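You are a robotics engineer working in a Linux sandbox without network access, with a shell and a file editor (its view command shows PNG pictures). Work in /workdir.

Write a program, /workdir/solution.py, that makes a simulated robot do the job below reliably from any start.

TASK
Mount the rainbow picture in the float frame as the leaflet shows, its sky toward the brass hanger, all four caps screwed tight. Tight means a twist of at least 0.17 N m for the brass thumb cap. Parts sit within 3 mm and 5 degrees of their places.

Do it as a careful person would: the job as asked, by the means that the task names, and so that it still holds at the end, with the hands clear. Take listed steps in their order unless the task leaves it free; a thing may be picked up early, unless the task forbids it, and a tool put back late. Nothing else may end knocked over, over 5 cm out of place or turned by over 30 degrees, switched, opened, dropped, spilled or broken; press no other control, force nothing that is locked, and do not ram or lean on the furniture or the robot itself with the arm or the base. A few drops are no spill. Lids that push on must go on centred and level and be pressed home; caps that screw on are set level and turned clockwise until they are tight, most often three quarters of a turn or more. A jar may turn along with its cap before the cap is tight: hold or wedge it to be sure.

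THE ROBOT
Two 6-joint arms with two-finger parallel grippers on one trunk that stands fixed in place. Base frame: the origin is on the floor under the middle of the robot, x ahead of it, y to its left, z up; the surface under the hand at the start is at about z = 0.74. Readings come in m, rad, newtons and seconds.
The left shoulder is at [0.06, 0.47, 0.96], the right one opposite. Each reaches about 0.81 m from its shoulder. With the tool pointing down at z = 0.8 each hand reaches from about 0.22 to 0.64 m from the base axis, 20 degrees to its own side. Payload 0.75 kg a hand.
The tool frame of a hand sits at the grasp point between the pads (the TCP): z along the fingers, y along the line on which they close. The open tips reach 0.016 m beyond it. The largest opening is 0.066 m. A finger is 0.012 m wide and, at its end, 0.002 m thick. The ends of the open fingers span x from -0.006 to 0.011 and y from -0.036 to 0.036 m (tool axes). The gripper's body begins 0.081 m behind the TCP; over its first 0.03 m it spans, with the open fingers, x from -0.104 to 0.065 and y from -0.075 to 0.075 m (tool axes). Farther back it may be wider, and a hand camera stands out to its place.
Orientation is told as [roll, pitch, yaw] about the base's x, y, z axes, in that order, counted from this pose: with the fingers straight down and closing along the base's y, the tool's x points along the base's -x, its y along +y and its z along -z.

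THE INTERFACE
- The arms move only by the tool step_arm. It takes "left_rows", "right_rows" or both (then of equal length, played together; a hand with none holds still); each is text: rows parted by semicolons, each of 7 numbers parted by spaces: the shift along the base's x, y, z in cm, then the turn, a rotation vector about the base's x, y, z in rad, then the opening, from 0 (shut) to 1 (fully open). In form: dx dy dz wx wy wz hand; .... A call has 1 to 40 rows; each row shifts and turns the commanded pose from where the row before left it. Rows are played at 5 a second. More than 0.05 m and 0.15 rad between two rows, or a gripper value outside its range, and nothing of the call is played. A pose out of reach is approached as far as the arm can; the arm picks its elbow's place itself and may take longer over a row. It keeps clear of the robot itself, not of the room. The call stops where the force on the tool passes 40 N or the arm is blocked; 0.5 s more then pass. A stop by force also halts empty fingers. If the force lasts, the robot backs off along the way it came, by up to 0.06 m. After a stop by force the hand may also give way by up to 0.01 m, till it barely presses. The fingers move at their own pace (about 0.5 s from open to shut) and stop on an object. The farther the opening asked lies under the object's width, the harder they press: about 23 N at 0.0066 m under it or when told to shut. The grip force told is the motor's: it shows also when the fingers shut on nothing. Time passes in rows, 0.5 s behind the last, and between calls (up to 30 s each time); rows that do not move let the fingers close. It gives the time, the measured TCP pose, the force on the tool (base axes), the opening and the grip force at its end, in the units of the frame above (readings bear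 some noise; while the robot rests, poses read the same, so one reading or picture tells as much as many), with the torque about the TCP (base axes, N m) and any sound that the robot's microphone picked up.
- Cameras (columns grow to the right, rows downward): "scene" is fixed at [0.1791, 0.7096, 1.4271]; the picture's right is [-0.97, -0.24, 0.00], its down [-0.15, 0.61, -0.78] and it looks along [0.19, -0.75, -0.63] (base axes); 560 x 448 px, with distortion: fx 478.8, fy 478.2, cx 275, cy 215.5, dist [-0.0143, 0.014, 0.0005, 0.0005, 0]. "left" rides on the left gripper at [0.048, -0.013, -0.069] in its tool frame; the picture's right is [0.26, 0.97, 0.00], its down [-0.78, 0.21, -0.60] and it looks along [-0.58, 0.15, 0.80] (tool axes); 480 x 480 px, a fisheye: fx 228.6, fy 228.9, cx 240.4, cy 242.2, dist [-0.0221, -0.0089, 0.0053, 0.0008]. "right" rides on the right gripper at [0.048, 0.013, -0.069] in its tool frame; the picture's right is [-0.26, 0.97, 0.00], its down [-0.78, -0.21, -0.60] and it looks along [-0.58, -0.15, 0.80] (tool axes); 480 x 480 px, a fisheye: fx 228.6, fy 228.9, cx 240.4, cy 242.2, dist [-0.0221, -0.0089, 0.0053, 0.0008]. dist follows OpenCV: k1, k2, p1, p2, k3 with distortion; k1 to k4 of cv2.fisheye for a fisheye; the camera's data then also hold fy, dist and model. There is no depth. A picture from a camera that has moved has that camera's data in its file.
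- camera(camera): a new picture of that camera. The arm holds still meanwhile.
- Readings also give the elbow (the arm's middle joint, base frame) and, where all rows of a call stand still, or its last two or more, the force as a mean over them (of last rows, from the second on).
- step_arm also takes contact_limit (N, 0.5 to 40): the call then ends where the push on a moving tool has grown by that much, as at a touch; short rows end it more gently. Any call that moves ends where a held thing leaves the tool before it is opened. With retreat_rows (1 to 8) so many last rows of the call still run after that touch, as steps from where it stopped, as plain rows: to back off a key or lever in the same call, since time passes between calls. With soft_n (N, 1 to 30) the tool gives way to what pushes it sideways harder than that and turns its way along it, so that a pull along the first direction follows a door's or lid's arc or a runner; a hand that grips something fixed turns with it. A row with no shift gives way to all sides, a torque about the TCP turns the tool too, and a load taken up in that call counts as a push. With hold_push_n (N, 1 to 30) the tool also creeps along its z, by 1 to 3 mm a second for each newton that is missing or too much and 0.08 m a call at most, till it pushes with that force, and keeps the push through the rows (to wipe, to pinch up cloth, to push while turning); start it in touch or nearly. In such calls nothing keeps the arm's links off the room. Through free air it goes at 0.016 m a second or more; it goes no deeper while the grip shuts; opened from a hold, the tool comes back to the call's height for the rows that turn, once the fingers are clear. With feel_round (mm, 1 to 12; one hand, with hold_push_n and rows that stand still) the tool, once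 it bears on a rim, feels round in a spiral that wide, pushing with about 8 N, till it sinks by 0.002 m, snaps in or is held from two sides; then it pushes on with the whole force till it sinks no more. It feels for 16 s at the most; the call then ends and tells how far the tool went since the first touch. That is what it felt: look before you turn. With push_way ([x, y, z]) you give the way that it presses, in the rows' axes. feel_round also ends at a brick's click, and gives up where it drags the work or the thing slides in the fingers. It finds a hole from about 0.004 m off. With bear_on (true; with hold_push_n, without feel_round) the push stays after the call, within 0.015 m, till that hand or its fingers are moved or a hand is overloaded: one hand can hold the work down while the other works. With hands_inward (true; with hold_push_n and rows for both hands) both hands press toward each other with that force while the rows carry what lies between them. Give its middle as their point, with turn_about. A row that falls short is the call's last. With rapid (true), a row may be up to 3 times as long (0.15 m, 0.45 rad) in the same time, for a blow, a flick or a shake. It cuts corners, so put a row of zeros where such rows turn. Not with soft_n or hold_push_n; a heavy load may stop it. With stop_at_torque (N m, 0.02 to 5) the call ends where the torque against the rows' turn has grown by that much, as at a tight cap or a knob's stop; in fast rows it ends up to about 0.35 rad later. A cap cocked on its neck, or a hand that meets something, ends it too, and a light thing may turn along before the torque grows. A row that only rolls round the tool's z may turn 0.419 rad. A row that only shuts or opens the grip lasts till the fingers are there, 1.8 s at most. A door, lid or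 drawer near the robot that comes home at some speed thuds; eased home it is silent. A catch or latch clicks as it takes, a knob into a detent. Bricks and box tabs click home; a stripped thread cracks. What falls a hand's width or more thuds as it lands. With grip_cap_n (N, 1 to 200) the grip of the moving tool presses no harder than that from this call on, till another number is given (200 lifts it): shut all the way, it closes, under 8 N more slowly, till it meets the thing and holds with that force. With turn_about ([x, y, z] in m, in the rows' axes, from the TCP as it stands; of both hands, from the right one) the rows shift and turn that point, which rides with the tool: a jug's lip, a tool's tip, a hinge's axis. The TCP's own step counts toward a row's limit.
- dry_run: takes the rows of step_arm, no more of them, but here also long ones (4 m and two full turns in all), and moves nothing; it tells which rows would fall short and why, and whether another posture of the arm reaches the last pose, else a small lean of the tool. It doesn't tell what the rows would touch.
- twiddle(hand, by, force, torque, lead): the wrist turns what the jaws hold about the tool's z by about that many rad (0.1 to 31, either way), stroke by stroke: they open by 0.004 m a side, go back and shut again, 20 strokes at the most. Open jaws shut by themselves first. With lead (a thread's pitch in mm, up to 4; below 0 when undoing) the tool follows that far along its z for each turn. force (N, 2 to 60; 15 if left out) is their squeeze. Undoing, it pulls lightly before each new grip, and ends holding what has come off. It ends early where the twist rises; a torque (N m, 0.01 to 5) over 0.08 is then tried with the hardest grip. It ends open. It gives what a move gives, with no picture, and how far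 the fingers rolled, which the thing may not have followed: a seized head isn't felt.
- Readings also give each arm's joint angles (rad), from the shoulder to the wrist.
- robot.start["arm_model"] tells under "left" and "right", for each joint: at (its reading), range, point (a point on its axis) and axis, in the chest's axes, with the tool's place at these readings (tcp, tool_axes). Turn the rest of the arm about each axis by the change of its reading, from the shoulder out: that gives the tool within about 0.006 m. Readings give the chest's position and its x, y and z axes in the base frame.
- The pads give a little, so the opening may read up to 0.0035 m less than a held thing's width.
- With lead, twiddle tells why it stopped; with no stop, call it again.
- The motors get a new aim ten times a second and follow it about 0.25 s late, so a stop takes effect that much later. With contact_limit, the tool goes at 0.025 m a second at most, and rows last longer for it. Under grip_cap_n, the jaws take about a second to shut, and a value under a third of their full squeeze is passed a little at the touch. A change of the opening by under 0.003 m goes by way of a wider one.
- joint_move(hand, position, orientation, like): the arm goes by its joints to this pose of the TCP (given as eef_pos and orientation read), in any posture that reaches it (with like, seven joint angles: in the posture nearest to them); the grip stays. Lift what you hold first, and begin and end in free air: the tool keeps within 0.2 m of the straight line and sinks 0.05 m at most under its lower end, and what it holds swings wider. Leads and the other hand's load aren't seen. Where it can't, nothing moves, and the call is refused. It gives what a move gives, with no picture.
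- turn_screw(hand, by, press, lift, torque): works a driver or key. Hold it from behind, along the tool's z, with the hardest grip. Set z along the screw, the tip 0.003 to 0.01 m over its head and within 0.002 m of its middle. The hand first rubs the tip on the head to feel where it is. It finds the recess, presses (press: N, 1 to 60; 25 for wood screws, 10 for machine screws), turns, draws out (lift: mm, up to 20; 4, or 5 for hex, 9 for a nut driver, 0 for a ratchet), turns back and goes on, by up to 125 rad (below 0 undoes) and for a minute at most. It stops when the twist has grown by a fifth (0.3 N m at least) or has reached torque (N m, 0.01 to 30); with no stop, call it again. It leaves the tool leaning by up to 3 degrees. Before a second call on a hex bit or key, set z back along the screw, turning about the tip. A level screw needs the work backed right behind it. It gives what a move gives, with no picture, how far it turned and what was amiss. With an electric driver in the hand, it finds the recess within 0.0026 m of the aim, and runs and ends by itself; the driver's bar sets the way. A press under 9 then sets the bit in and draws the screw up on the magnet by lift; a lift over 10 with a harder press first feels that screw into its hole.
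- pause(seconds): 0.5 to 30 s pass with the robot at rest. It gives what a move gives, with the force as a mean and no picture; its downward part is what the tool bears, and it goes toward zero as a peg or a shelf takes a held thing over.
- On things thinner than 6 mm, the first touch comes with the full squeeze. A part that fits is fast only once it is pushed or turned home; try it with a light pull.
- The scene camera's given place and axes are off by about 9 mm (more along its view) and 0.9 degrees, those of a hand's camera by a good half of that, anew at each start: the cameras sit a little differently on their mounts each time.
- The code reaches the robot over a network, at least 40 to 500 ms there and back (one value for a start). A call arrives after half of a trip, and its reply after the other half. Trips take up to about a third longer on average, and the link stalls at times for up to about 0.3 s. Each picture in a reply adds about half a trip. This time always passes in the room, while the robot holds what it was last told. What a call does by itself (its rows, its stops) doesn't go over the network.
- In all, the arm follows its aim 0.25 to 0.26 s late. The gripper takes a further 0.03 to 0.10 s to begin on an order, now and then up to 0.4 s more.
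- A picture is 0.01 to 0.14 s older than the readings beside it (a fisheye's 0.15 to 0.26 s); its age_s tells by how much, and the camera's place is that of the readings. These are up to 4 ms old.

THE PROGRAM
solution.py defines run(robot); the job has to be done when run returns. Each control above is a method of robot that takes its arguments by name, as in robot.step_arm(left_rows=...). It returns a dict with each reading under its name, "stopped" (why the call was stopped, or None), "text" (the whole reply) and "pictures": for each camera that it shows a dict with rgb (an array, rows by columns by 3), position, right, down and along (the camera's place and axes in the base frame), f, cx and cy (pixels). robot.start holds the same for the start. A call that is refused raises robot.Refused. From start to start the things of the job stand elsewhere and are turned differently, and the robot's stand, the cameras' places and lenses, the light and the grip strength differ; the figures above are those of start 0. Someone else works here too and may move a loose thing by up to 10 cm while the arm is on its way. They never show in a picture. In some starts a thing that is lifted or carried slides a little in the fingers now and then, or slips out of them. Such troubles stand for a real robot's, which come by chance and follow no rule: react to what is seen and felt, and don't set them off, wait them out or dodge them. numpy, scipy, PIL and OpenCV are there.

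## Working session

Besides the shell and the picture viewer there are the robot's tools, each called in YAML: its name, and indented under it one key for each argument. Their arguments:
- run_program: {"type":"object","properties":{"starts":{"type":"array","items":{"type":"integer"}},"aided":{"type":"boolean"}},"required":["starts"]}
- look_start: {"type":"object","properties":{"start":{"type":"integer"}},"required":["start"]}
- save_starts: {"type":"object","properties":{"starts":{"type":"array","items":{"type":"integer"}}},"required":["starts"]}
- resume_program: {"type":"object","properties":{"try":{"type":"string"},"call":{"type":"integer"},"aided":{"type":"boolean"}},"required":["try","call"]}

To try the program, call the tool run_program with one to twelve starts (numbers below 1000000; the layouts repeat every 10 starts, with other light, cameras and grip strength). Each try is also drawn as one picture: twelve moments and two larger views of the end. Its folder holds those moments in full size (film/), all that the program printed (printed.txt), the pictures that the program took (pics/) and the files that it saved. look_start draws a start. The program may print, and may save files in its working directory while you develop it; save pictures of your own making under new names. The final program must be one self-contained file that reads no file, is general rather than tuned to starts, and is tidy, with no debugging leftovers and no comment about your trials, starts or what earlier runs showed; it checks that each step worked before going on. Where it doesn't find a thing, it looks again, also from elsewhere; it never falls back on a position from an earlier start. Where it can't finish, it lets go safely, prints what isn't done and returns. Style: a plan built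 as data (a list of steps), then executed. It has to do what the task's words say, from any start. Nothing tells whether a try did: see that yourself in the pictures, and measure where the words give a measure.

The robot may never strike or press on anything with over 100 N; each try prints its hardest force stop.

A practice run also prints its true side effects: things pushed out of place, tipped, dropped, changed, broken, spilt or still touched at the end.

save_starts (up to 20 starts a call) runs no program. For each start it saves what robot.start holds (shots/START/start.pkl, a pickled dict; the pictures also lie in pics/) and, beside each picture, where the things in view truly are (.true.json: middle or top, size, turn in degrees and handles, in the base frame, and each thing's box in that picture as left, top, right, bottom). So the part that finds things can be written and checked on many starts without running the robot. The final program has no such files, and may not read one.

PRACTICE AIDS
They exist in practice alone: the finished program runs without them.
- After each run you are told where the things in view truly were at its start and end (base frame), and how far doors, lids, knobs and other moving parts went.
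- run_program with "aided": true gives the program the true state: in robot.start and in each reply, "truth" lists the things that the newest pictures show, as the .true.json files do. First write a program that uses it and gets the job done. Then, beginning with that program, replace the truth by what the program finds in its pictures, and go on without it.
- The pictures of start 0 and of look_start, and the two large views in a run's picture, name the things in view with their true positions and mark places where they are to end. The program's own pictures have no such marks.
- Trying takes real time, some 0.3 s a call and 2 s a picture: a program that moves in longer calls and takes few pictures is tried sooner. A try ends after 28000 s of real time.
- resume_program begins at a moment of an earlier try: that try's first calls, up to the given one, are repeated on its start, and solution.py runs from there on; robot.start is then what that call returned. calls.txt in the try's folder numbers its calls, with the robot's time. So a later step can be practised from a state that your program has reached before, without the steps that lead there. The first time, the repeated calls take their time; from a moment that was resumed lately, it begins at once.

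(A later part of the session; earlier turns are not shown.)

View /workdir/dev/m0.png

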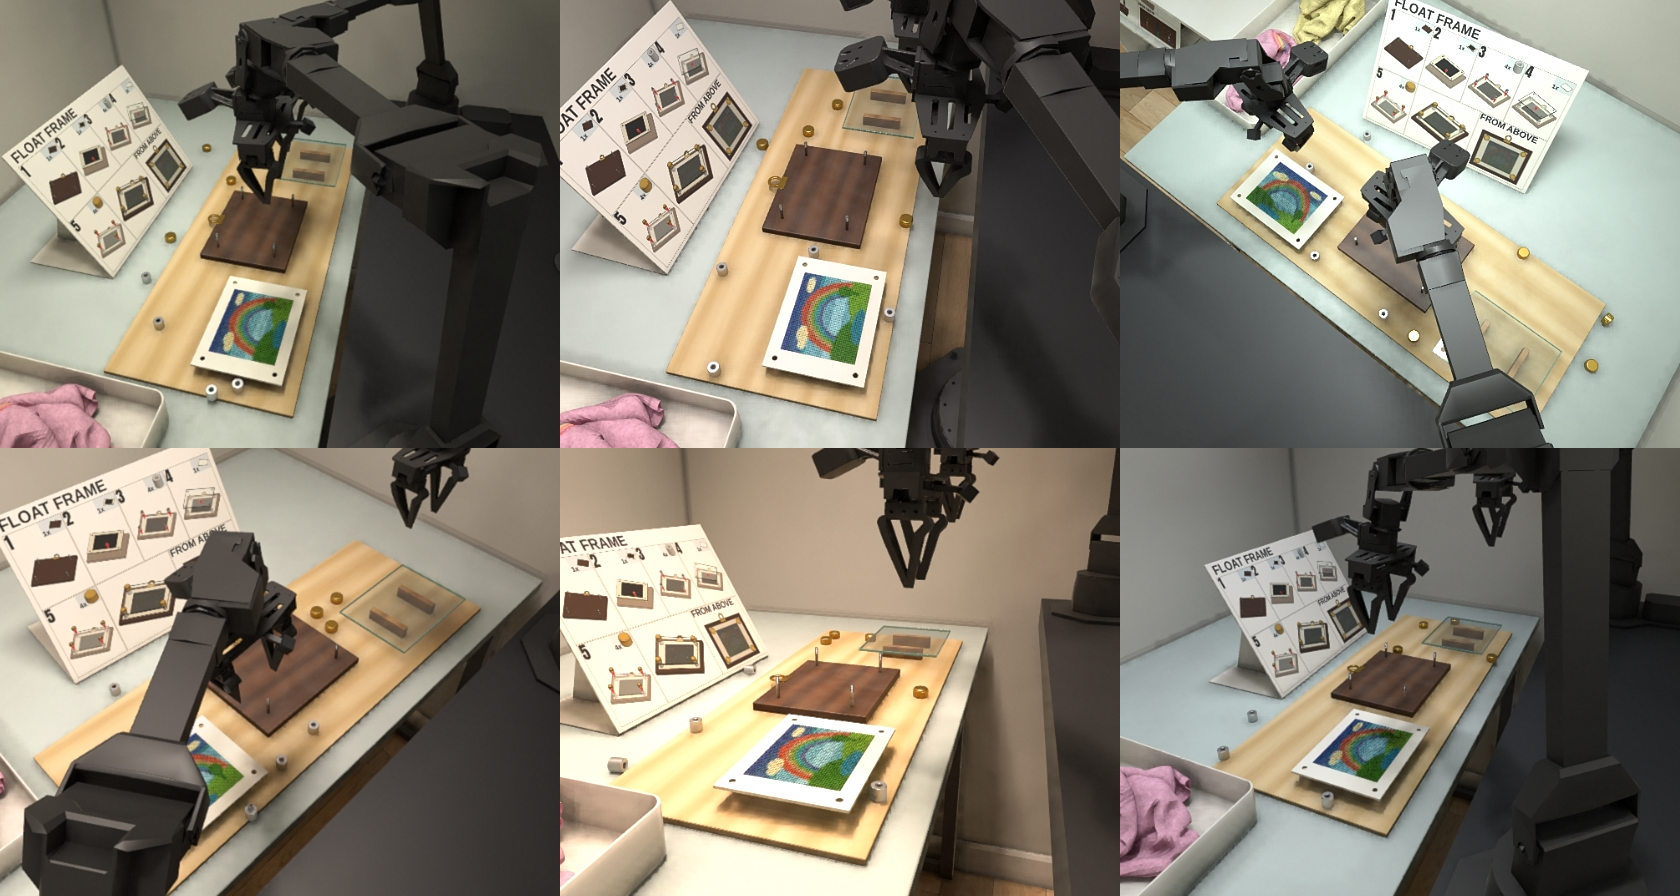

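View /workdir/dev/m1.png

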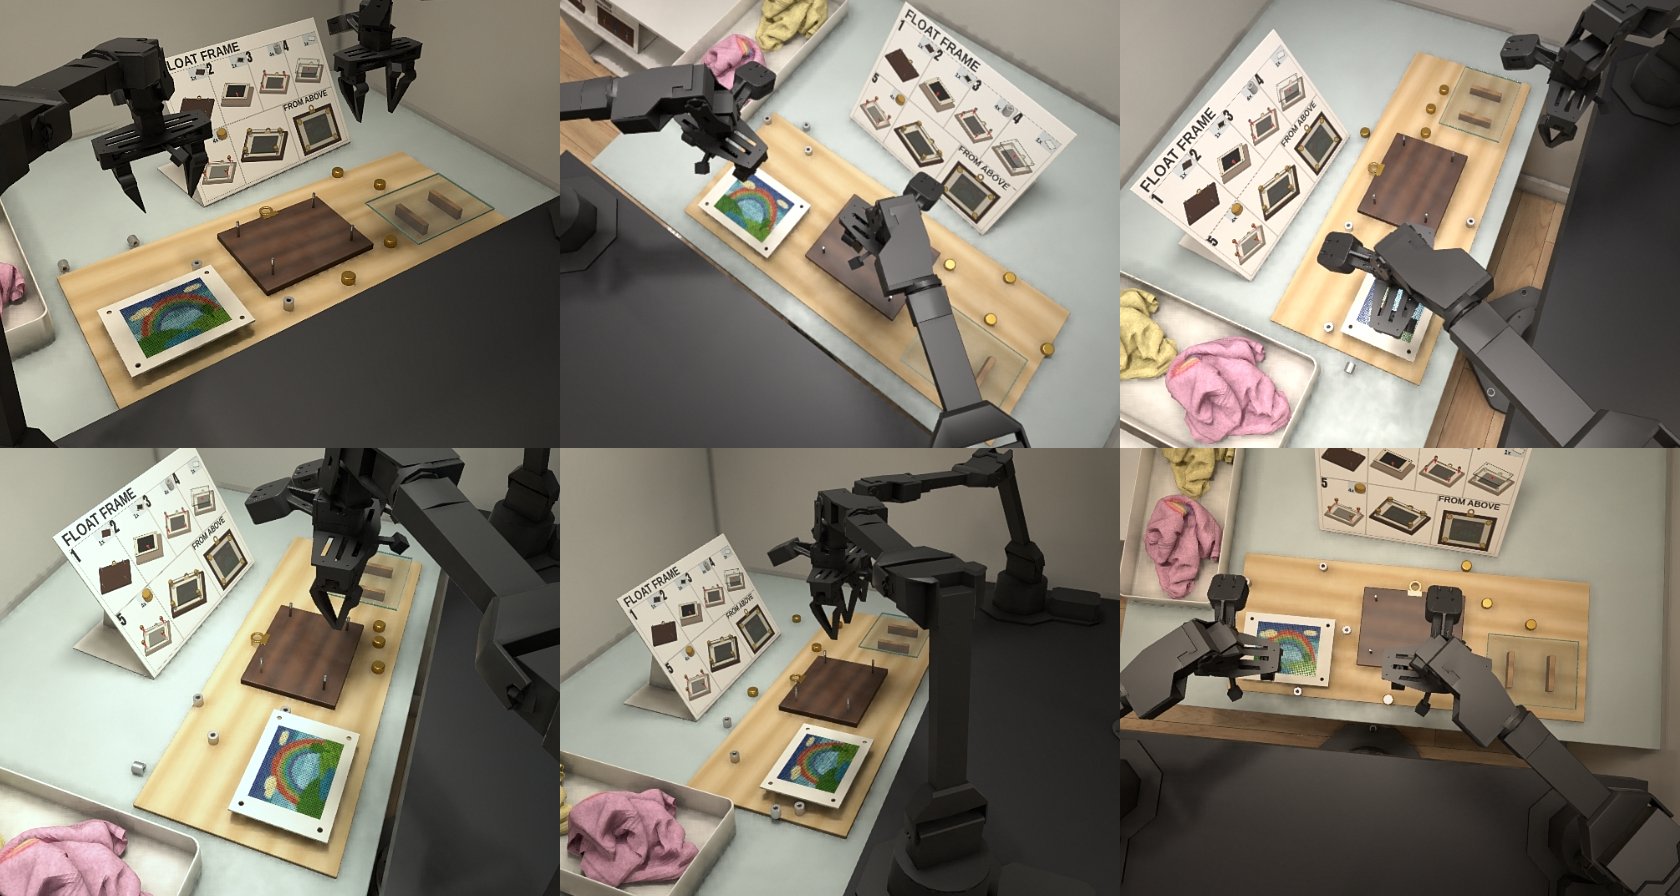

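```bash
cd /workdir; cat > dev/base0.py <<'E'
import numpy as np, pickle, time, os
from scipy.spatial.transform import Rotation as Rot
R0=np.diag([-1.,1,-1])
def rv(v): return Rot.from_rotvec(v).as_matrix()
def vr(R): return Rot.from_matrix(R).as_rotvec()
def rpy(r=0,p=0,y=0): return Rot.from_euler('xyz',[r,p,y]).as_matrix()@R0
class B:
    def __init__(s,robot):
        s.r=robot; s.last=robot.start; s.log=[]
        s.cmd={h:s.pose(h) for h in ('left','right')}
        s.g={h:min(1,s.last[h+'_gripper_width']/0.066) for h in ('left','right')}
    def pose(s,h): return np.array(s.last[h+'_eef_pos']),rpy(*s.last[h+'_orientation'])
    def note(s,tag,rep):
        s.log.append((tag,{h:(s.cmd[h][0].copy(),s.cmd[h][1].copy()) for h in s.cmd},rep))
        if 'left_eef_pos' in rep: s.last=rep
    def save(s): pickle.dump(s.log,open('log.pkl','wb'))
    def move(s,h,p=None,R=None,g=None,v=0.03,w=0.12,still=0,**kw):
        p0,Ra=s.cmd[h]; p=p0 if p is None else np.array(p,float); R=Ra if R is None else R
        if g is not None: s.g[h]=g
        d=p-p0; a=vr(R@Ra.T); n=int(max(1,np.ceil(np.linalg.norm(d)/v),np.ceil(np.linalg.norm(a)/w)))
        row=' '.join('%.5f'%x for x in [*(d/n*100),*(a/n),s.g[h]])
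        rep=s.r.step_arm(**{h+'_rows':';'.join([row]*n+['0 0 0 0 0 0 %.4f'%s.g[h]]*still)},**kw)
        s.cmd[h]=(p,R); s.note('move',rep)
        q,Q=s.pose(h)
        print(h,'t',rep['time'],'cmd',p.round(4),'err mm',((q-p)*1000).round(1),'deg',np.degrees(vr(Q@R.T)).round(1),'F',rep[h+'_wrist_force'],'w',rep[h+'_gripper_width'],rep[h+'_grasp_force'],rep['stopped'],list(rep.get('pictures',{})))
        return rep
    def cam(s,c):
        rep=s.r.camera(camera=c); rep=dict(rep); rep['state']={k:v for k,v in s.last.items() if k not in('pictures','state')}; s.note('cam',rep); return rep
E
cat dev/base0.py > solution.py; cat >> solution.py <<'E'
def run(robot):
    b=B(robot)
    r=b.move('right',[0.33,-0.33,0.95],rpy()); print(r['text']); print(r.keys())
    r=b.cam('right'); print(r['text']); print(r.keys())
    b.move('left',[0.50,0.05,0.98],rpy(0,-0.5,-0.3)); b.cam('left')
    b.move('left',[0.60,0.03,0.96],rpy(0,-0.5,-0.3)); b.cam('left')
    b.move('left',[0.42,0.0,0.90],rpy(0,0,-0.3)); b.cam('left')
    b.move('left',[0.345,0.03,0.83],rpy(0,0,-0.3)); b.cam('left')
    b.move('left',[0.335,0.215,0.86],rpy(0,0,-0.3)); b.cam('left')
    b.move('left',[0.395,0.30,0.82],rpy(0,0,-0.3)); b.cam('left')
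    b.move('left',[0.502,0.24,0.82],rpy(0,0,-0.3)); b.cam('left')
    b.move('left',[0.502,0.24,0.79],rpy(0,0,-0.3)); b.cam('left')
    b.move('left',[0.35,0.3,1.0],rpy(0,0,-0.3),g=0); b.cam('left')
    b.move('right',[0.335,-0.325,0.86],rpy(0,0,0.3)); b.cam('right')
    b.move('right',[0.395,-0.24,0.82],rpy(0,0,0.3)); b.cam('right')
    b.move('right',[0.518,-0.214,0.80],rpy(0,0,0.3)); b.cam('right')
    b.move('right',[0.55,-0.17,0.96],rpy(0,-0.5,0.3))
    b.move('right',[0.62,-0.17,0.96],rpy(0,-0.5,0.3)); b.cam('right')
    b.move('right',[0.59,-0.14,0.86],rpy(0,-0.5,0.3)); b.cam('right')
    b.move('right',[0.35,-0.3,1.0],rpy(0,0,0.3),g=0); b.cam('right')
    b.cam('scene')
    b.save()
E
```

```text
(no output)
```

run_program:
  starts: [0]
  aided: true

```text
start 0: the program ran to its end; ended at 42 s after 34 calls; force stops 0; side effects: none; picture: runs/003_start0/film.png
truly, at the start (base frame, m): rainbow gem panel middle [0.335, 0.215, 0.776], turned -90.0 degrees; clear acrylic pane middle [0.335, -0.325, 0.775], turned -90.0 degrees; silver spacer middle [0.365, 0.343, 0.758], turned 45.0 degrees; silver spacer middle [0.578, 0.138, 0.749], turned -42.0 degrees; silver spacer middle [0.329, 0.323, 0.758], turned -176.0 degrees; silver spacer middle [0.502, 0.24, 0.758], turned -171.0 degrees; brass thumb cap middle [0.638, -0.359, 0.748], turned -149.0 degrees; brass thumb cap middle [0.582, 0.012, 0.748], turned -77.0 degrees; brass thumb cap middle [0.518, -0.214, 0.756], turned 131.0 degrees; brass thumb cap middle [0.51, -0.349, 0.756], turned 122.0 degrees; walnut frame back middle [0.417, -0.055, 0.774], turned -90.0 degrees; frame project board middle [0.395, -0.055, 0.756], turned -90.0 degrees; float frame leaflet middle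 [0.74, -0.06, 0.873], turned -90.0 degrees
truly, at the end (base frame, m): rainbow gem panel middle [0.335, 0.215, 0.776], turned -90.0 degrees; clear acrylic pane middle [0.335, -0.325, 0.775], turned -90.0 degrees; silver spacer middle [0.365, 0.343, 0.758], turned 45.0 degrees; silver spacer middle [0.578, 0.138, 0.749], turned -42.0 degrees; silver spacer middle [0.329, 0.323, 0.758], turned -176.0 degrees; silver spacer middle [0.502, 0.24, 0.758], turned -171.0 degrees; brass thumb cap middle [0.638, -0.359, 0.748], turned -149.0 degrees; brass thumb cap middle [0.582, 0.012, 0.748], turned -77.0 degrees; brass thumb cap middle [0.518, -0.214, 0.756], turned 131.0 degrees; brass thumb cap middle [0.51, -0.349, 0.756], turned 122.0 degrees; walnut frame back middle [0.417, -0.055, 0.774], turned -90.0 degrees; frame project board middle [0.395, -0.055, 0.756], turned -90.0 degrees; pink t-shirt middle [0.564, 0.485, 0.776], its own corners (two of the hem, then the upper outer ends) [[0.557, 0.549, 0.745], [0.544, 0.517, 0.746], [0.582, 0.407, 0.745], [0.532, 0.563, 0.746]], the middle of its top edge [0.596, 0.545, 0.777], 20% lying open
0.0, 0.0, 1.0]]
dict_keys(['stopped', 'text', 'time', 'left_eef_pos', 'left_orientation', 'left_wrist_force', 'left_ft_torque', 'left_gripper_width', 'left_grasp_force', 'left_joint angles', 'left_elbow', 'right_eef_pos', 'right_orientation', 'right_wrist_force', 'right_ft_torque', 'right_gripper_width', 'right_grasp_force', 'right_joint angles', 'right_elbow', "right joints allow a turn about the tool's z of", 'chest position', 'chest axes', 'truth', 'pictures'])
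taken
dict_keys(['stopped', 'text', 'taken', 'truth', 'pictures', 'state'])
left t 5.6 cmd [0.5  0.05 0.98] err mm [-4.8  1.1 -5.5] deg [ 0.2  1.  -0.2] F [-11.2, 12.0, -2.6] w 0.0662 0.0 None []
left t 7.6 cmd [0.6  0.03 0.96] err mm [-36.5   6.7   1.4] deg [-0.   0.7 -0.5] F [-7.1, 6.2, -0.8] w 0.0662 0.1 None []
left t 10.3 cmd [0.42 0.   0.9 ] err mm [-33.5   9.3  -9. ] deg [ 0.6  0.5 -0.5] F [13.8, -18.8, -1.2] w 0.0662 0.1 None []
left t 12.4 cmd [0.345 0.03  0.83 ] err mm [-35.7  11.6  -3.9] deg [ 0.7  0.6 -0.4] F [8.2, -11.5, -3.9] w 0.0662 0.1 None []
left t 15.2 cmd [0.335 0.215 0.86 ] err mm [-35.5   7.    5.8] deg [-0.1  0.5  0.1] F [5.7, -5.7, -3.0] w 0.0662 0.0 None []
left t 17.3 cmd [0.395 0.3   0.82 ] err mm [-34.6   5.8  12.3] deg [-0.9 -0.1  0.1] F [0.6, -0.7, 4.2] w 0.0662 0.0 None []
left t 19.8 cmd [0.502 0.24  0.82 ] err mm [-40.3  11.7   6.1] deg [-0.6  0.7  0. ] F [-9.2, 6.4, 0.9] w 0.0662 0.1 None []
left t 21.3 cmd [0.502 0.24  0.79 ] err mm [-34.9   8.7  11.7] deg [-0.9  0.1 -0. ] F [2.9, 0.8, 3.4] w 0.0662 0.0 None []
left t 24.5 cmd [0.35 0.3  1.  ] err mm [-32.9   7.1   6.9] deg [-0.7  0.5  0. ] F [7.7, -3.0, 2.1] w 0.0 16.4 None []
right t 26.6 cmd [ 0.335 -0.325  0.86 ] err mm [-0.6  1.  11.2] deg [ 1.2 -0.4 -0.5] F [0.6, 1.9, 4.0] w 0.066 0.1 None []
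right t 28.8 cmd [ 0.395 -0.24   0.82 ] err mm [-5.3 -5.7  4.8] deg [ 0.8  0.6 -0. ] F [-6.8, -5.6, 0.8] w 0.066 0.1 None []
right t 31.2 cmd [ 0.518 -0.214  0.8  ] err mm [-7.1 -1.5  1. ] deg [ 0.8  0.8 -0.2] F [-11.5, -5.4, 1.9] w 0.066 0.1 None []
right t 33.6 cmd [ 0.55 -0.17  0.96] err mm [ -2.1  -3.3 -14.1] deg [-0.   2.   0.6] F [7.0, 4.8, -1.3] w 0.066 0.1 None []
right t 35.0 cmd [ 0.62 -0.17  0.96] err mm [-3.8 -1.8 -3.7] deg [0.6 1.1 0.6] F [-15.3, -8.7, -2.6] w 0.066 0.0 None []
right t 37.2 cmd [ 0.59 -0.14  0.86] err mm [-1.1 -1.7  5.4] deg [0.7 0.5 0.3] F [1.6, 0.7, 3.0] w 0.066 0.0 None []
right t 40.8 cmd [ 0.35 -0.3   1.  ] err mm [0.4 1.7 3.4] deg [0.9 0.5 0.1] F [8.5, 4.6, 1.0] w 0.0 17.8 None []
```

```bash
cd /workdir; ls runs/003_start0 runs/003_start0/*/ | head -90; head -40 runs/003_start0/printed.txt; head -20 runs/003_start0/calls.txt | cut -c1-200
```

```text
runs/003_start0:
calls.txt
film
film.png
log.pkl
pics
printed.txt
solution.py

runs/003_start0/film/:
00_0s.png
01_6s.png
02_6s.png
03_11s.png
04_17s.png
05_24s.png
06_24s.png
07_31s.png
08_37s.png
09_42s.png
10_42s.png
11_42s.png

runs/003_start0/pics/:
000_left.json
000_left.png
000_right.json
000_right.png
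000_scene.json
000_scene.png
002_right.json
002_right.png
005_left.json
005_left.png
007_left.json
007_left.png
009_left.json
009_left.png
012_left.json
012_left.png
014_left.json
014_left.png
017_left.json
017_left.png
019_left.json
019_left.png
021_left.json
021_left.png
024_left.json
024_left.png
026_right.json
026_right.png
028_right.json
028_right.png
031_right.json
031_right.png
034_right.json
034_right.png
037_right.json
037_right.png
039_right.json
039_right.png
040_scene.json
040_scene.png
right t 2.5 cmd [ 0.33 -0.33  0.95] err mm [0.1 2.  4.9] deg [ 0.1  0.1 -0.1] F [7.6, 5.0, 0.6] w 0.066 0.0 None []
time: 2.5
left_eef_pos: [0.3138, 0.1624, 1.0494]
left_orientation: [0.016, 0.016, -0.003]
left_wrist_force: [-1.9, 0.7, -2.3]
left_ft_torque: [-0.07, -0.05, -0.05]
left_gripper_width: 0.0662
left_grasp_force: 0.0
left_joint angles: [0.88, 0.148, 0.0, 1.419, 0.003, 1.597, 0.874]
left_elbow: [0.1237, 0.3919, 1.2492]
right_eef_pos: [0.3301, -0.328, 0.9549]
right_orientation: [0.002, 0.002, -0.002]
right_wrist_force: [7.6, 5.0, 0.6]
right_ft_torque: [-0.1, 0.05, -0.07]
right_gripper_width: 0.066
right_grasp_force: 0.0
right_joint angles: [0.482, -0.11, 0.0, 2.058, 0.003, 1.196, 0.482]
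right_elbow: [0.084, -0.4591, 1.2625]
right joints allow a turn about the tool's z of: [2.443, -3.491]
chest position: [-0.0001, -0.0, 0.9599]
chest axes: [[1.0, 0.0, 0.0], [0.0, 1.0, 0.0], [0.0, 0.0, 1.0]]
dict_keys(['stopped', 'text', 'time', 'left_eef_pos', 'left_orientation', 'left_wrist_force', 'left_ft_torque', 'left_gripper_width', 'left_grasp_force', 'left_joint angles', 'left_elbow', 'right_eef_pos', 'right_orientation', 'right_wrist_force', 'right_ft_torque', 'right_gripper_width', 'right_grasp_force', 'right_joint angles', 'right_elbow', "right joints allow a turn about the tool's z of", 'chest position', 'chest axes', 'truth', 'pictures'])
taken
dict_keys(['stopped', 'text', 'taken', 'truth', 'pictures', 'state'])
left t 5.6 cmd [0.5  0.05 0.98] err mm [-4.8  1.1 -5.5] deg [ 0.2  1.  -0.2] F [-11.2, 12.0, -2.6] w 0.0662 0.0 None []
left t 7.6 cmd [0.6  0.03 0.96] err mm [-36.5   6.7   1.4] deg [-0.   0.7 -0.5] F [-7.1, 6.2, -0.8] w 0.0662 0.1 None []
left t 10.3 cmd [0.42 0.   0.9 ] err mm [-33.5   9.3  -9. ] deg [ 0.6  0.5 -0.5] F [13.8, -18.8, -1.2] w 0.0662 0.1 None []
left t 12.4 cmd [0.345 0.03  0.83 ] err mm [-35.7  11.6  -3.9] deg [ 0.7  0.6 -0.4] F [8.2, -11.5, -3.9] w 0.0662 0.1 None []
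left t 15.2 cmd [0.335 0.215 0.86 ] err mm [-35.5   7.    5.8] deg [-0.1  0.5  0.1] F [5.7, -5.7, -3.0] w 0.0662 0.0 None []
left t 17.3 cmd [0.395 0.3   0.82 ] err mm [-34.6   5.8  12.3] deg [-0.9 -0.1  0.1] F [0.6, -0.7, 4.2] w 0.0662 0.0 None []
left t 19.8 cmd [0.502 0.24  0.82 ] err mm [-40.3  11.7   6.1] deg [-0.6  0.7  0. ] F [-9.2, 6.4, 0.9] w 0.0662 0.1 None []
left t 21.3 cmd [0.502 0.24  0.79 ] err mm [-34.9   8.7  11.7] deg [-0.9  0.1 -0. ] F [2.9, 0.8, 3.4] w 0.0662 0.0 None []
left t 24.5 cmd [0.35 0.3  1.  ] err mm [-32.9   7.1   6.9] deg [-0.7  0.5  0. ] F [7.7, -3.0, 2.1] w 0.0 16.4 None []
right t 26.6 cmd [ 0.335 -0.325  0.86 ] err mm [-0.6  1.  11.2] deg [ 1.2 -0.4 -0.5] F [0.6, 1.9, 4.0] w 0.066 0.1 None []
right t 28.8 cmd [ 0.395 -0.24   0.82 ] err mm [-5.3 -5.7  4.8] deg [ 0.8  0.6 -0. ] F [-6.8, -5.6, 0.8] w 0.066 0.1 None []
right t 31.2 cmd [ 0.518 -0.214  0.8  ] err mm [-7.1 -1.5  1. ] deg [ 0.8  0.8 -0.2] F [-11.5, -5.4, 1.9] w 0.066 0.1 None []
right t 33.6 cmd [ 0.55 -0.17  0.96] err mm [ -2.1  -3.3 -14.1] deg [-0.   2.   0.6] F [7.0, 4.8, -1.3] w 0.066 0.1 None []
right t 35.0 cmd [ 0.62 -0.17  0.96] err mm [-3.8 -1.8 -3.7] deg [0.6 1.1 0.6] F [-15.3, -8.7, -2.6] w 0.066 0.0 None []
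right t 37.2 cmd [ 0.59 -0.14  0.86] err mm [-1.1 -1.7  5.4] deg [0.7 0.5 0.3] F [1.6, 0.7, 3.0] w 0.066 0.0 None []
right t 40.8 cmd [ 0.35 -0.3   1.  ] err mm [0.4 1.7 3.4] deg [0.9 0.5 0.1] F [8.5, 4.6, 1.0] w 0.0 17.8 None []
1 2.5 s step_arm
2 2.9 s camera
3 5.6 s step_arm
4 5.9 s camera
5 7.6 s step_arm
6 7.9 s camera
7 10.3 s step_arm
8 10.7 s camera
9 12.4 s step_arm
10 12.8 s camera
11 15.2 s step_arm
12 15.5 s camera
13 17.3 s step_arm
14 17.7 s camera
15 19.8 s step_arm
16 20.1 s camera
17 21.3 s step_arm
18 21.7 s camera
19 24.5 s step_arm
20 24.8 s camera
```

View /workdir/runs/003_start0/film.png

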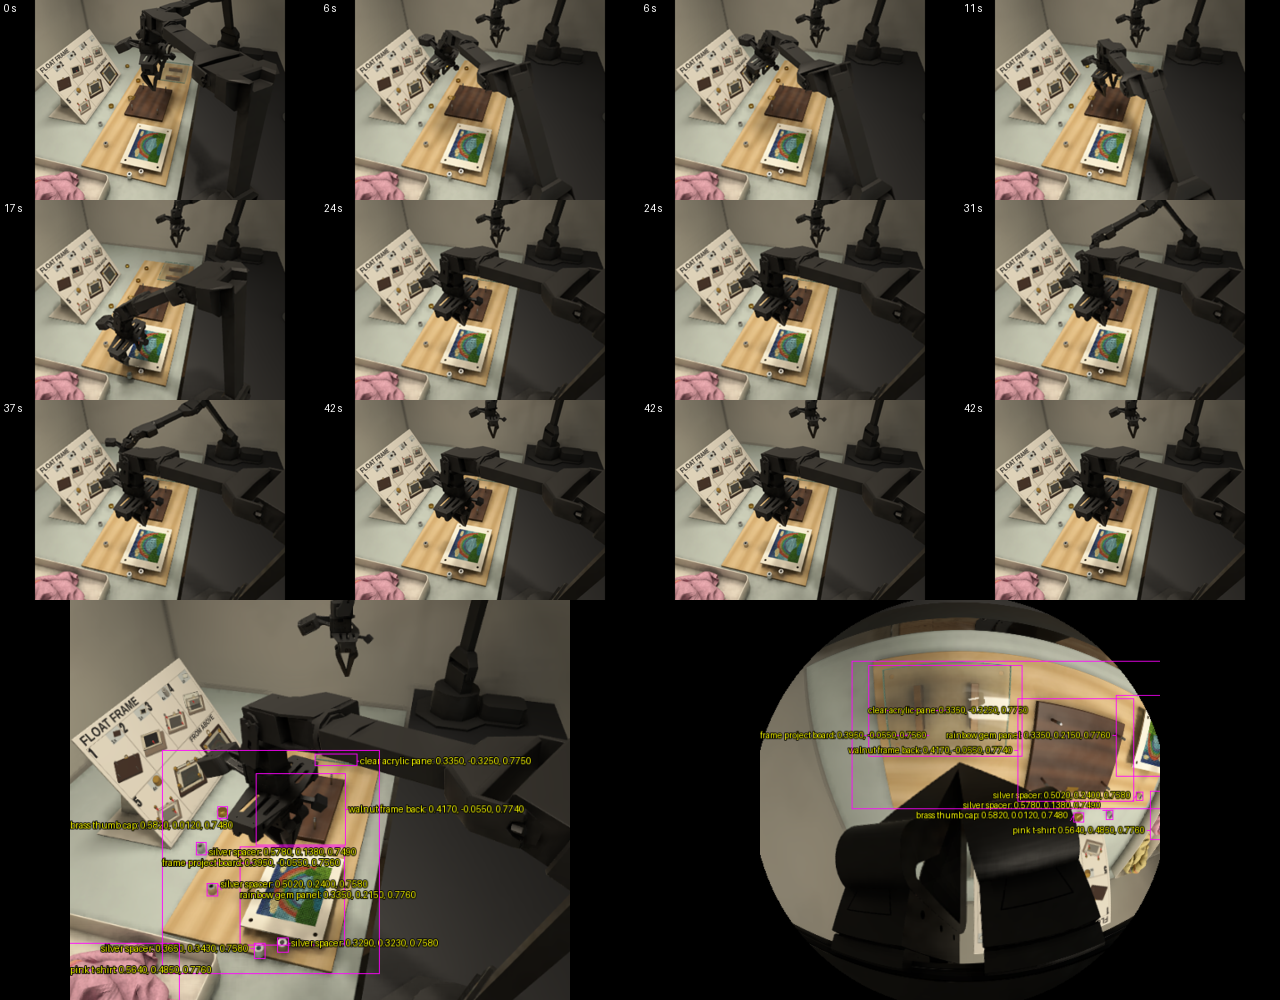

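```bash
cd /workdir; cat > dev/mos.py <<'E'
import sys,numpy as np
from PIL import Image,ImageDraw
def mos(ims,out,cols=3,labels=None):
    ims=[Image.open(i).convert('RGB') if isinstance(i,str) else Image.fromarray(np.ascontiguousarray(i)) for i in ims]
    w=max(i.width for i in ims);h=max(i.height for i in ims);cols=min(cols,len(ims));rows=(len(ims)+cols-1)//cols
    M=Image.new('RGB',(w*cols,h*rows))
    for k,i in enumerate(ims):
        M.paste(i,(k%cols*w,k//cols*h))
        if labels: ImageDraw.Draw(M).text((k%cols*w+2,k//cols*h+2),str(labels[k]),fill=(255,255,0))
    M.save(out)
if __name__=='__main__':
    mos(sys.argv[3:],sys.argv[1],int(sys.argv[2]),[a.split('/')[-1] for a in sys.argv[3:]])
E
P=runs/003_start0/pics; python3 dev/mos.py dev/a.png 3 $P/007_left.png $P/009_left.png $P/012_left.png $P/014_left.png $P/017_left.png $P/021_left.png $P/026_right.png $P/028_right.png $P/031_right.png
python3 -c "
from PIL import Image
import numpy as np
a=[Image.open('$P/'+n).rotate(180).resize((800,800),Image.BICUBIC) for n in ('007_left.png','037_right.png')]
Image.fromarray(np.hstack(a)).save('dev/b.png')"
```

```text
(no output)
```

View /workdir/dev/a.png

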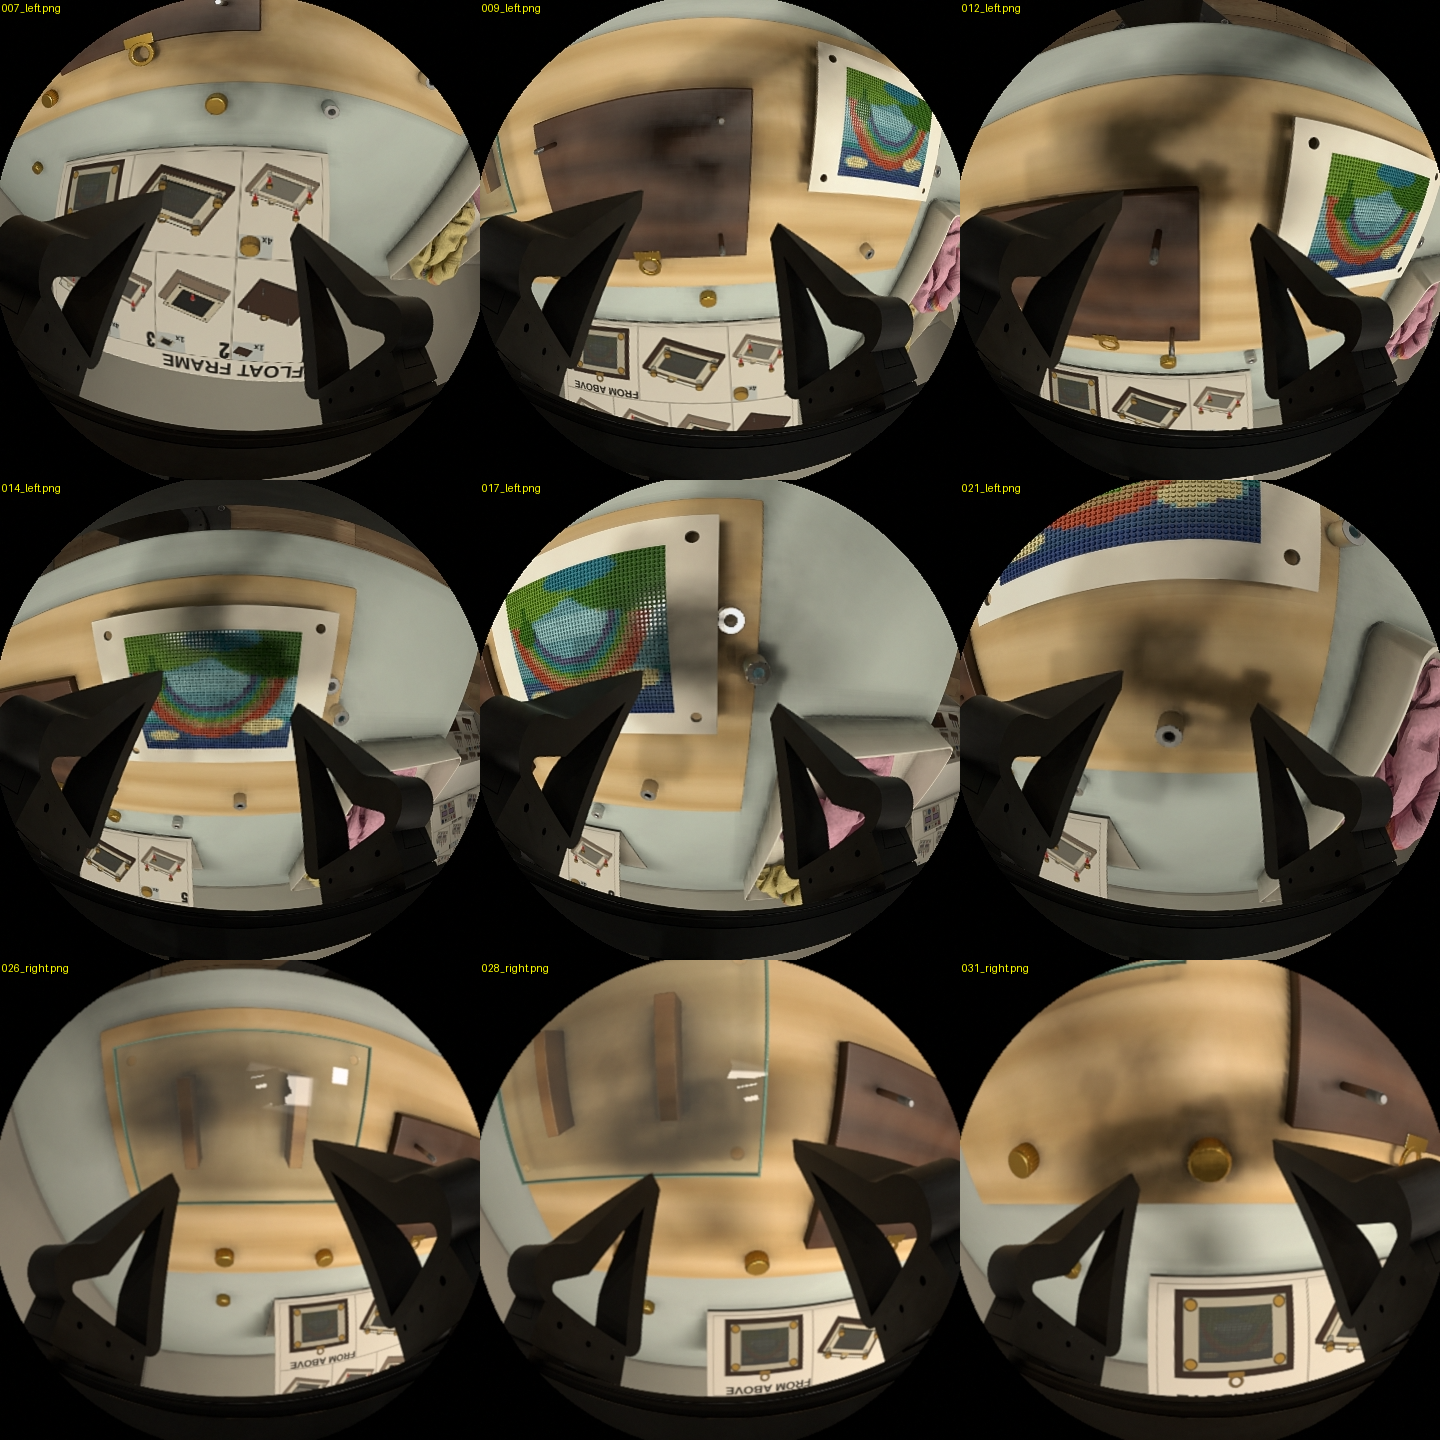

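View /workdir/dev/b.png

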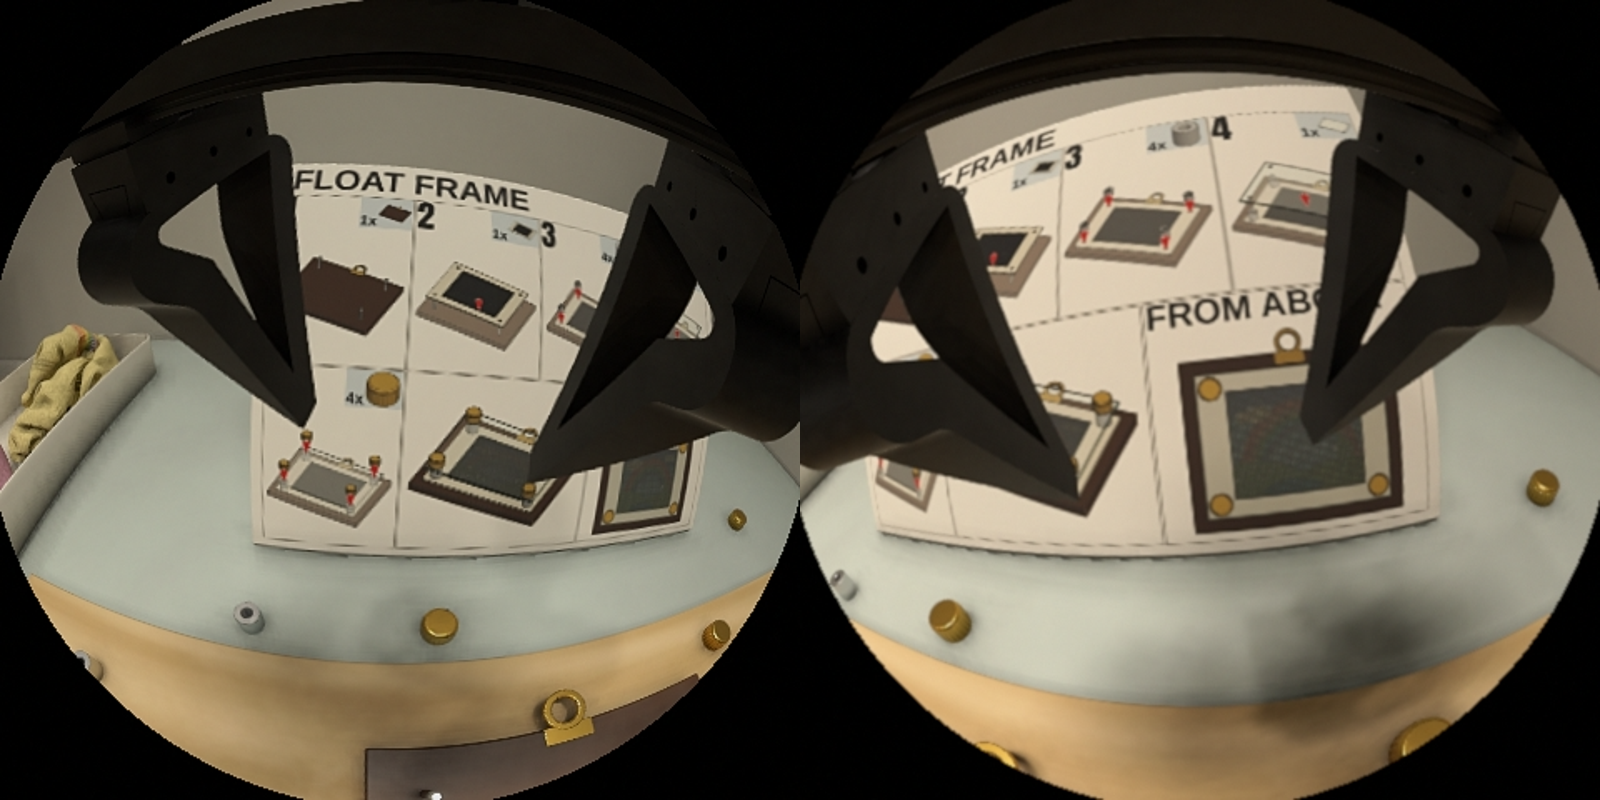

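```bash
cd /workdir; cat > dev/cam0.py <<'E'
import numpy as np, cv2, pickle
from scipy.spatial.transform import Rotation as Rot
def rv(v): return Rot.from_rotvec(v).as_matrix()
def vr(R): return Rot.from_matrix(R).as_rotvec()
class Cam:
    def __init__(s,p):
        s.rgb=p['rgb']; s.p=np.array(p['position'],float); R=np.column_stack([p['right'],p['down'],p['along']]); u,_,vt=np.linalg.svd(R); s.R=u@vt
        s.f=np.array([p['f'],p['fy']]); s.c=np.array([p['cx'],p['cy']]); s.k=np.array(p['dist']); s.fish=p['model']=='fisheye'
        s.p0,s.R0=s.p.copy(),s.R.copy()
    def proj(s,P):
        q=(np.asarray(P,float)-s.p)@s.R
        if s.fish:
            r=np.hypot(q[...,0],q[...,1])+1e-12; t=np.arctan2(r,q[...,2]); t2=t*t; k=s.k
            d=t*(1+t2*(k[0]+t2*(k[1]+t2*(k[2]+t2*k[3]))))
            return q[...,:2]*(d/r)[...,None]*s.f+s.c
        x=q[...,:2]/q[...,2:]; r2=(x*x).sum(-1,keepdims=True)
        return x*(1+s.k[0]*r2+s.k[1]*r2*r2)*s.f+s.c
    def ray(s,uv):
        x=(np.asarray(uv,float)-s.c)/s.f; d=np.linalg.norm(x,axis=-1)+1e-12; t=d.copy(); k=s.k
        for _ in range(6):
            t2=t*t; t=d/(1+t2*(k[0]+t2*(k[1]+t2*(k[2]+t2*k[3]))))
        return np.concatenate([x*(np.sin(t)/d)[...,None],np.cos(t)[...,None]],-1)@s.R.T
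    def hit(s,uv,z):
        r=s.ray(uv); return s.p+r*((z-s.p[2])/r[...,2])[...,None]
def rect(cx,cy,hx,hy,z): return np.array([[cx-hx,cy-hy,z],[cx+hx,cy-hy,z],[cx+hx,cy+hy,z],[cx-hx,cy+hy,z],[cx-hx,cy-hy,z]])
def draw(im,c,poly,col,S=1):
    for a,b in zip(poly[:-1],poly[1:]):
        uv=(c.proj(np.linspace(a,b,30))+.5)*S-.5
        cv2.polylines(im,[np.round(uv*8).astype(np.int32)],False,col,1,cv2.LINE_AA,3)
def circ(c,r): t=np.linspace(0,2*np.pi,25); return np.array(c)+r*np.c_[np.cos(t),np.sin(t),0*t]
E
cat > dev/ov.py <<'E'
from cam0 import *
from mos import mos
log=pickle.load(open('../runs/003_start0/log.pkl','rb'))
ims=[]
for tag,cmd,rep in log:
    if tag!='cam':continue
    (n,p),=rep['pictures'].items(); c=Cam(p); im=c.rgb.copy()
    draw(im,c,rect(.395,-.055,.16,.4,.749),(255,0,0)); draw(im,c,rect(.405,-.055,.09,.115,.761),(0,255,0)); draw(im,c,rect(.335,.215,.075,.1,.777),(0,0,255)); draw(im,c,rect(.335,-.325,.075,.1,.777),(0,0,255))
    ims.append(im)
mos([ims[i] for i in (0,3,4,5,10,12)],'a.png',3)
print([ (t['name'],t.keys()) for t in log[-1][2]['truth']][:2] if isinstance(log[-1][2]['truth'],list) else log[-1][2]['truth'])
print(log[-1][2]['truth'][2]); print(len(log[-3][2]['truth']))
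E
cd dev; python3 ov.py
```

```text
[('rainbow gem panel', dict_keys(['name', 'centre', 'size', 'yaw', 'tilt', 'foot_top_z'])), ('clear acrylic pane', dict_keys(['name', 'centre', 'size', 'yaw', 'tilt', 'foot_top_z']))]
{'name': 'silver spacer', 'centre': [0.365, 0.343, 0.758], 'size': [0.018, 0.018, 0.018], 'yaw': 45.0, 'tilt': 0, 'foot_top_z': [0.749, 0.767]}
13
```

View /workdir/dev/a.png

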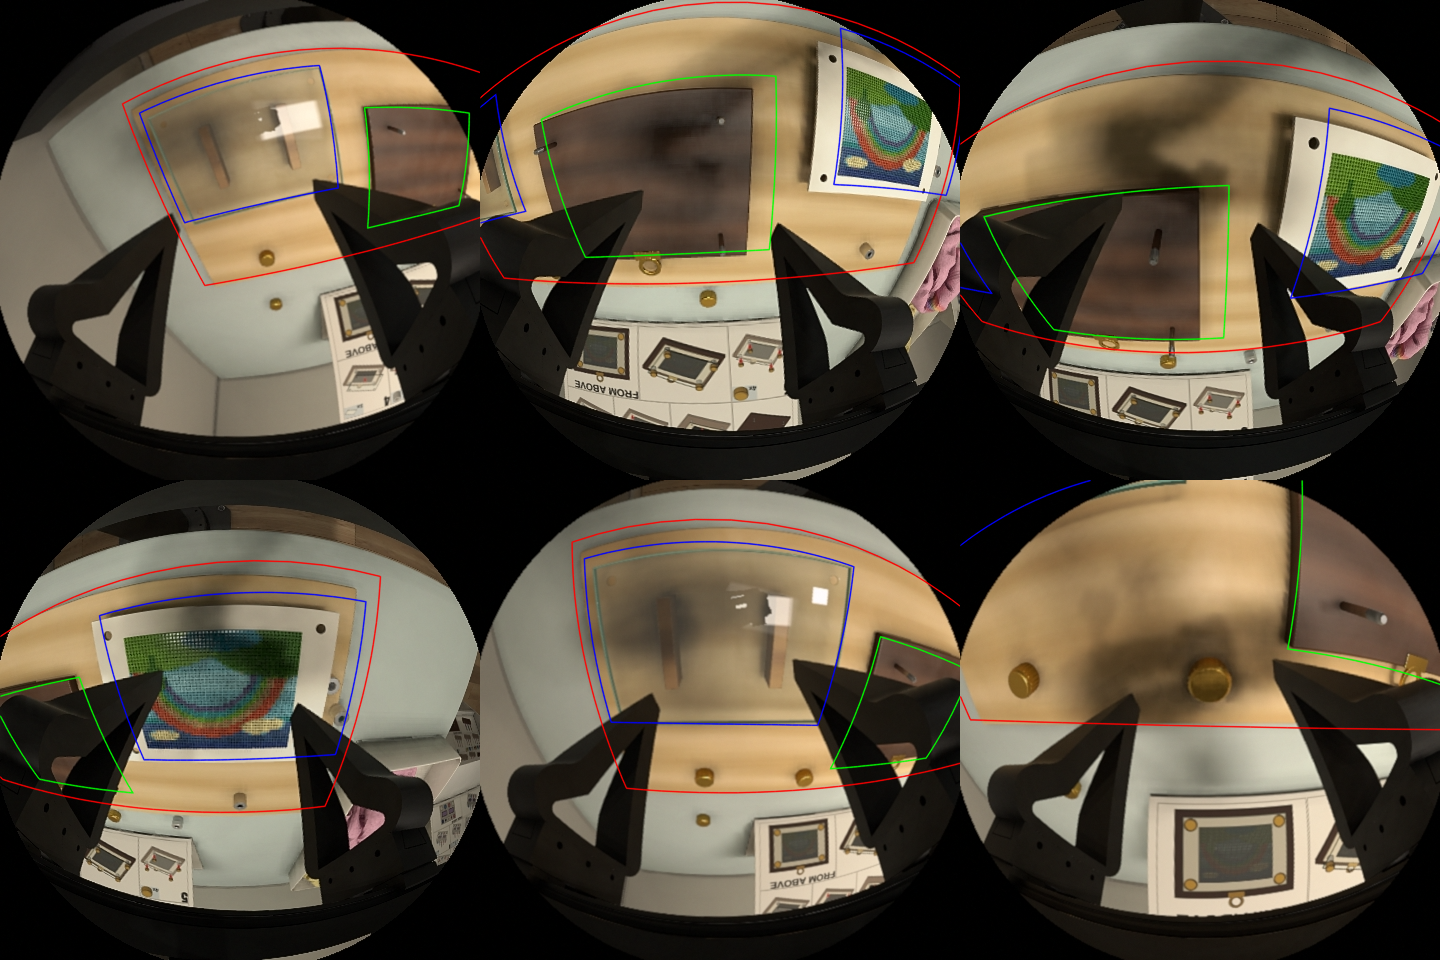

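```bash
cd /workdir/dev; cat > z.py <<'E'
from cam0 import *
from mos import mos
from PIL import Image
P='../runs/003_start0/pics/'
def crop(im,x,y,r=40,S=4):
    if isinstance(im,str): im=np.array(Image.open(P+im).convert('RGB'))
    im=cv2.copyMakeBorder(im,r,r,r,r,0)
    return cv2.resize(im[y:y+2*r,x:x+2*r],None,fx=S,fy=S,interpolation=cv2.INTER_CUBIC)
ims=[crop('012_left.png',197,247),crop('031_right.png',405,133),crop('021_left.png',335,85),crop('028_right.png',258,190),crop('021_left.png',210,250),crop('031_right.png',250,200)]
for s in (0,1,2):
    d=pickle.load(open(f'../shots/{s}/start.pkl','rb'))['pictures']
    ims+= [crop(d['left']['rgb'],160,200),crop(d['left']['rgb'],300,235)]
mos(ims,'a.png',4)
E
python3 z.py
```

```text
(no output)
```

View /workdir/dev/a.png

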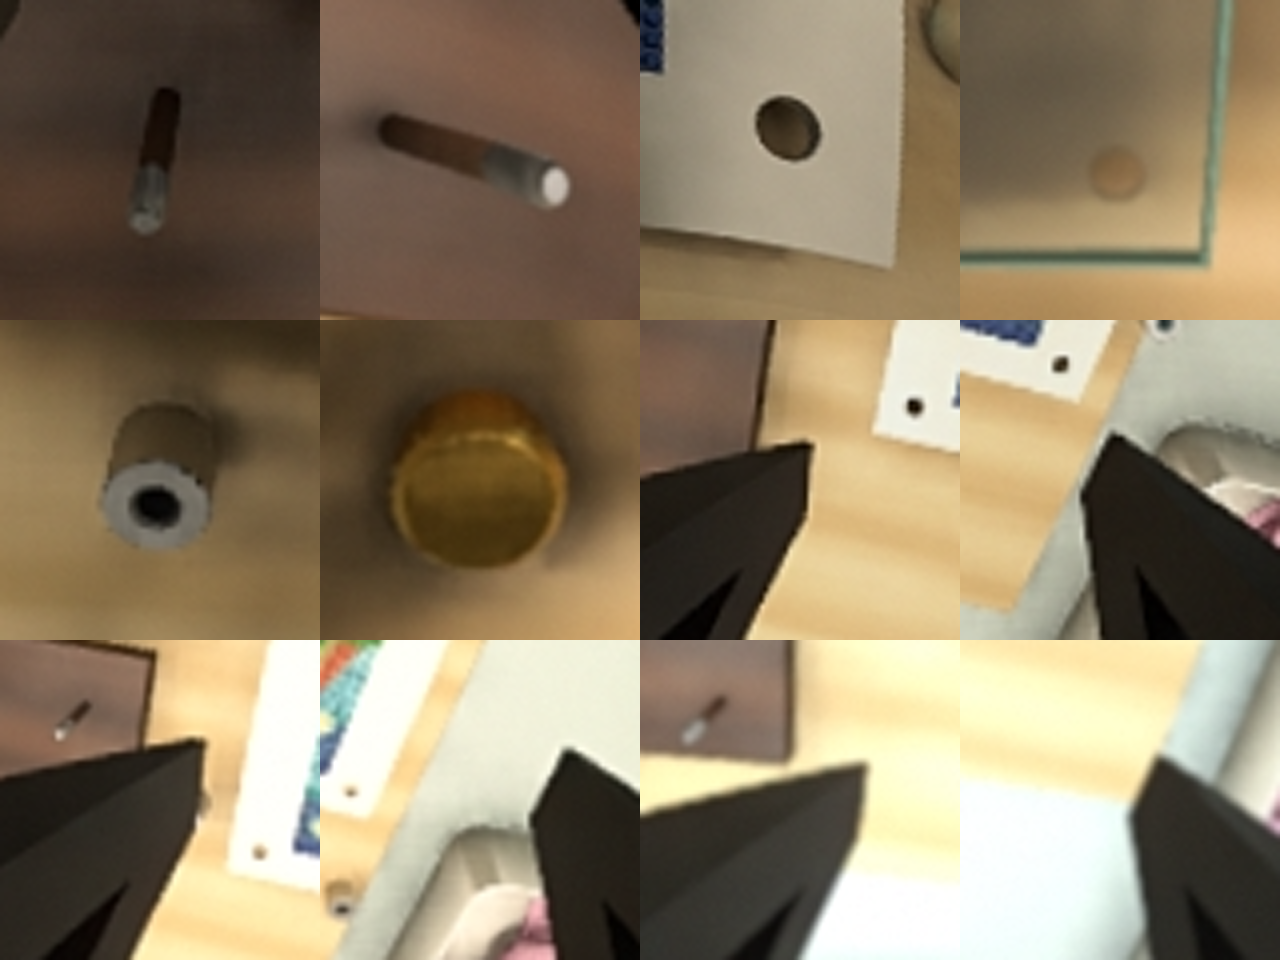

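```bash
cd /workdir/dev; cat > z2.py <<'E'
from cam0 import *
from mos import mos
ims=[]
for s in range(1,16):
    d=pickle.load(open(f'../shots/{s}/start.pkl','rb'))['pictures']
    ims+= [cv2.resize(d[h]['rgb'][:420],(256,224),interpolation=cv2.INTER_AREA) for h in ('right','left')]
mos(ims,'a.png',6)
E
python3 z2.py
```

```text
(no output)
```

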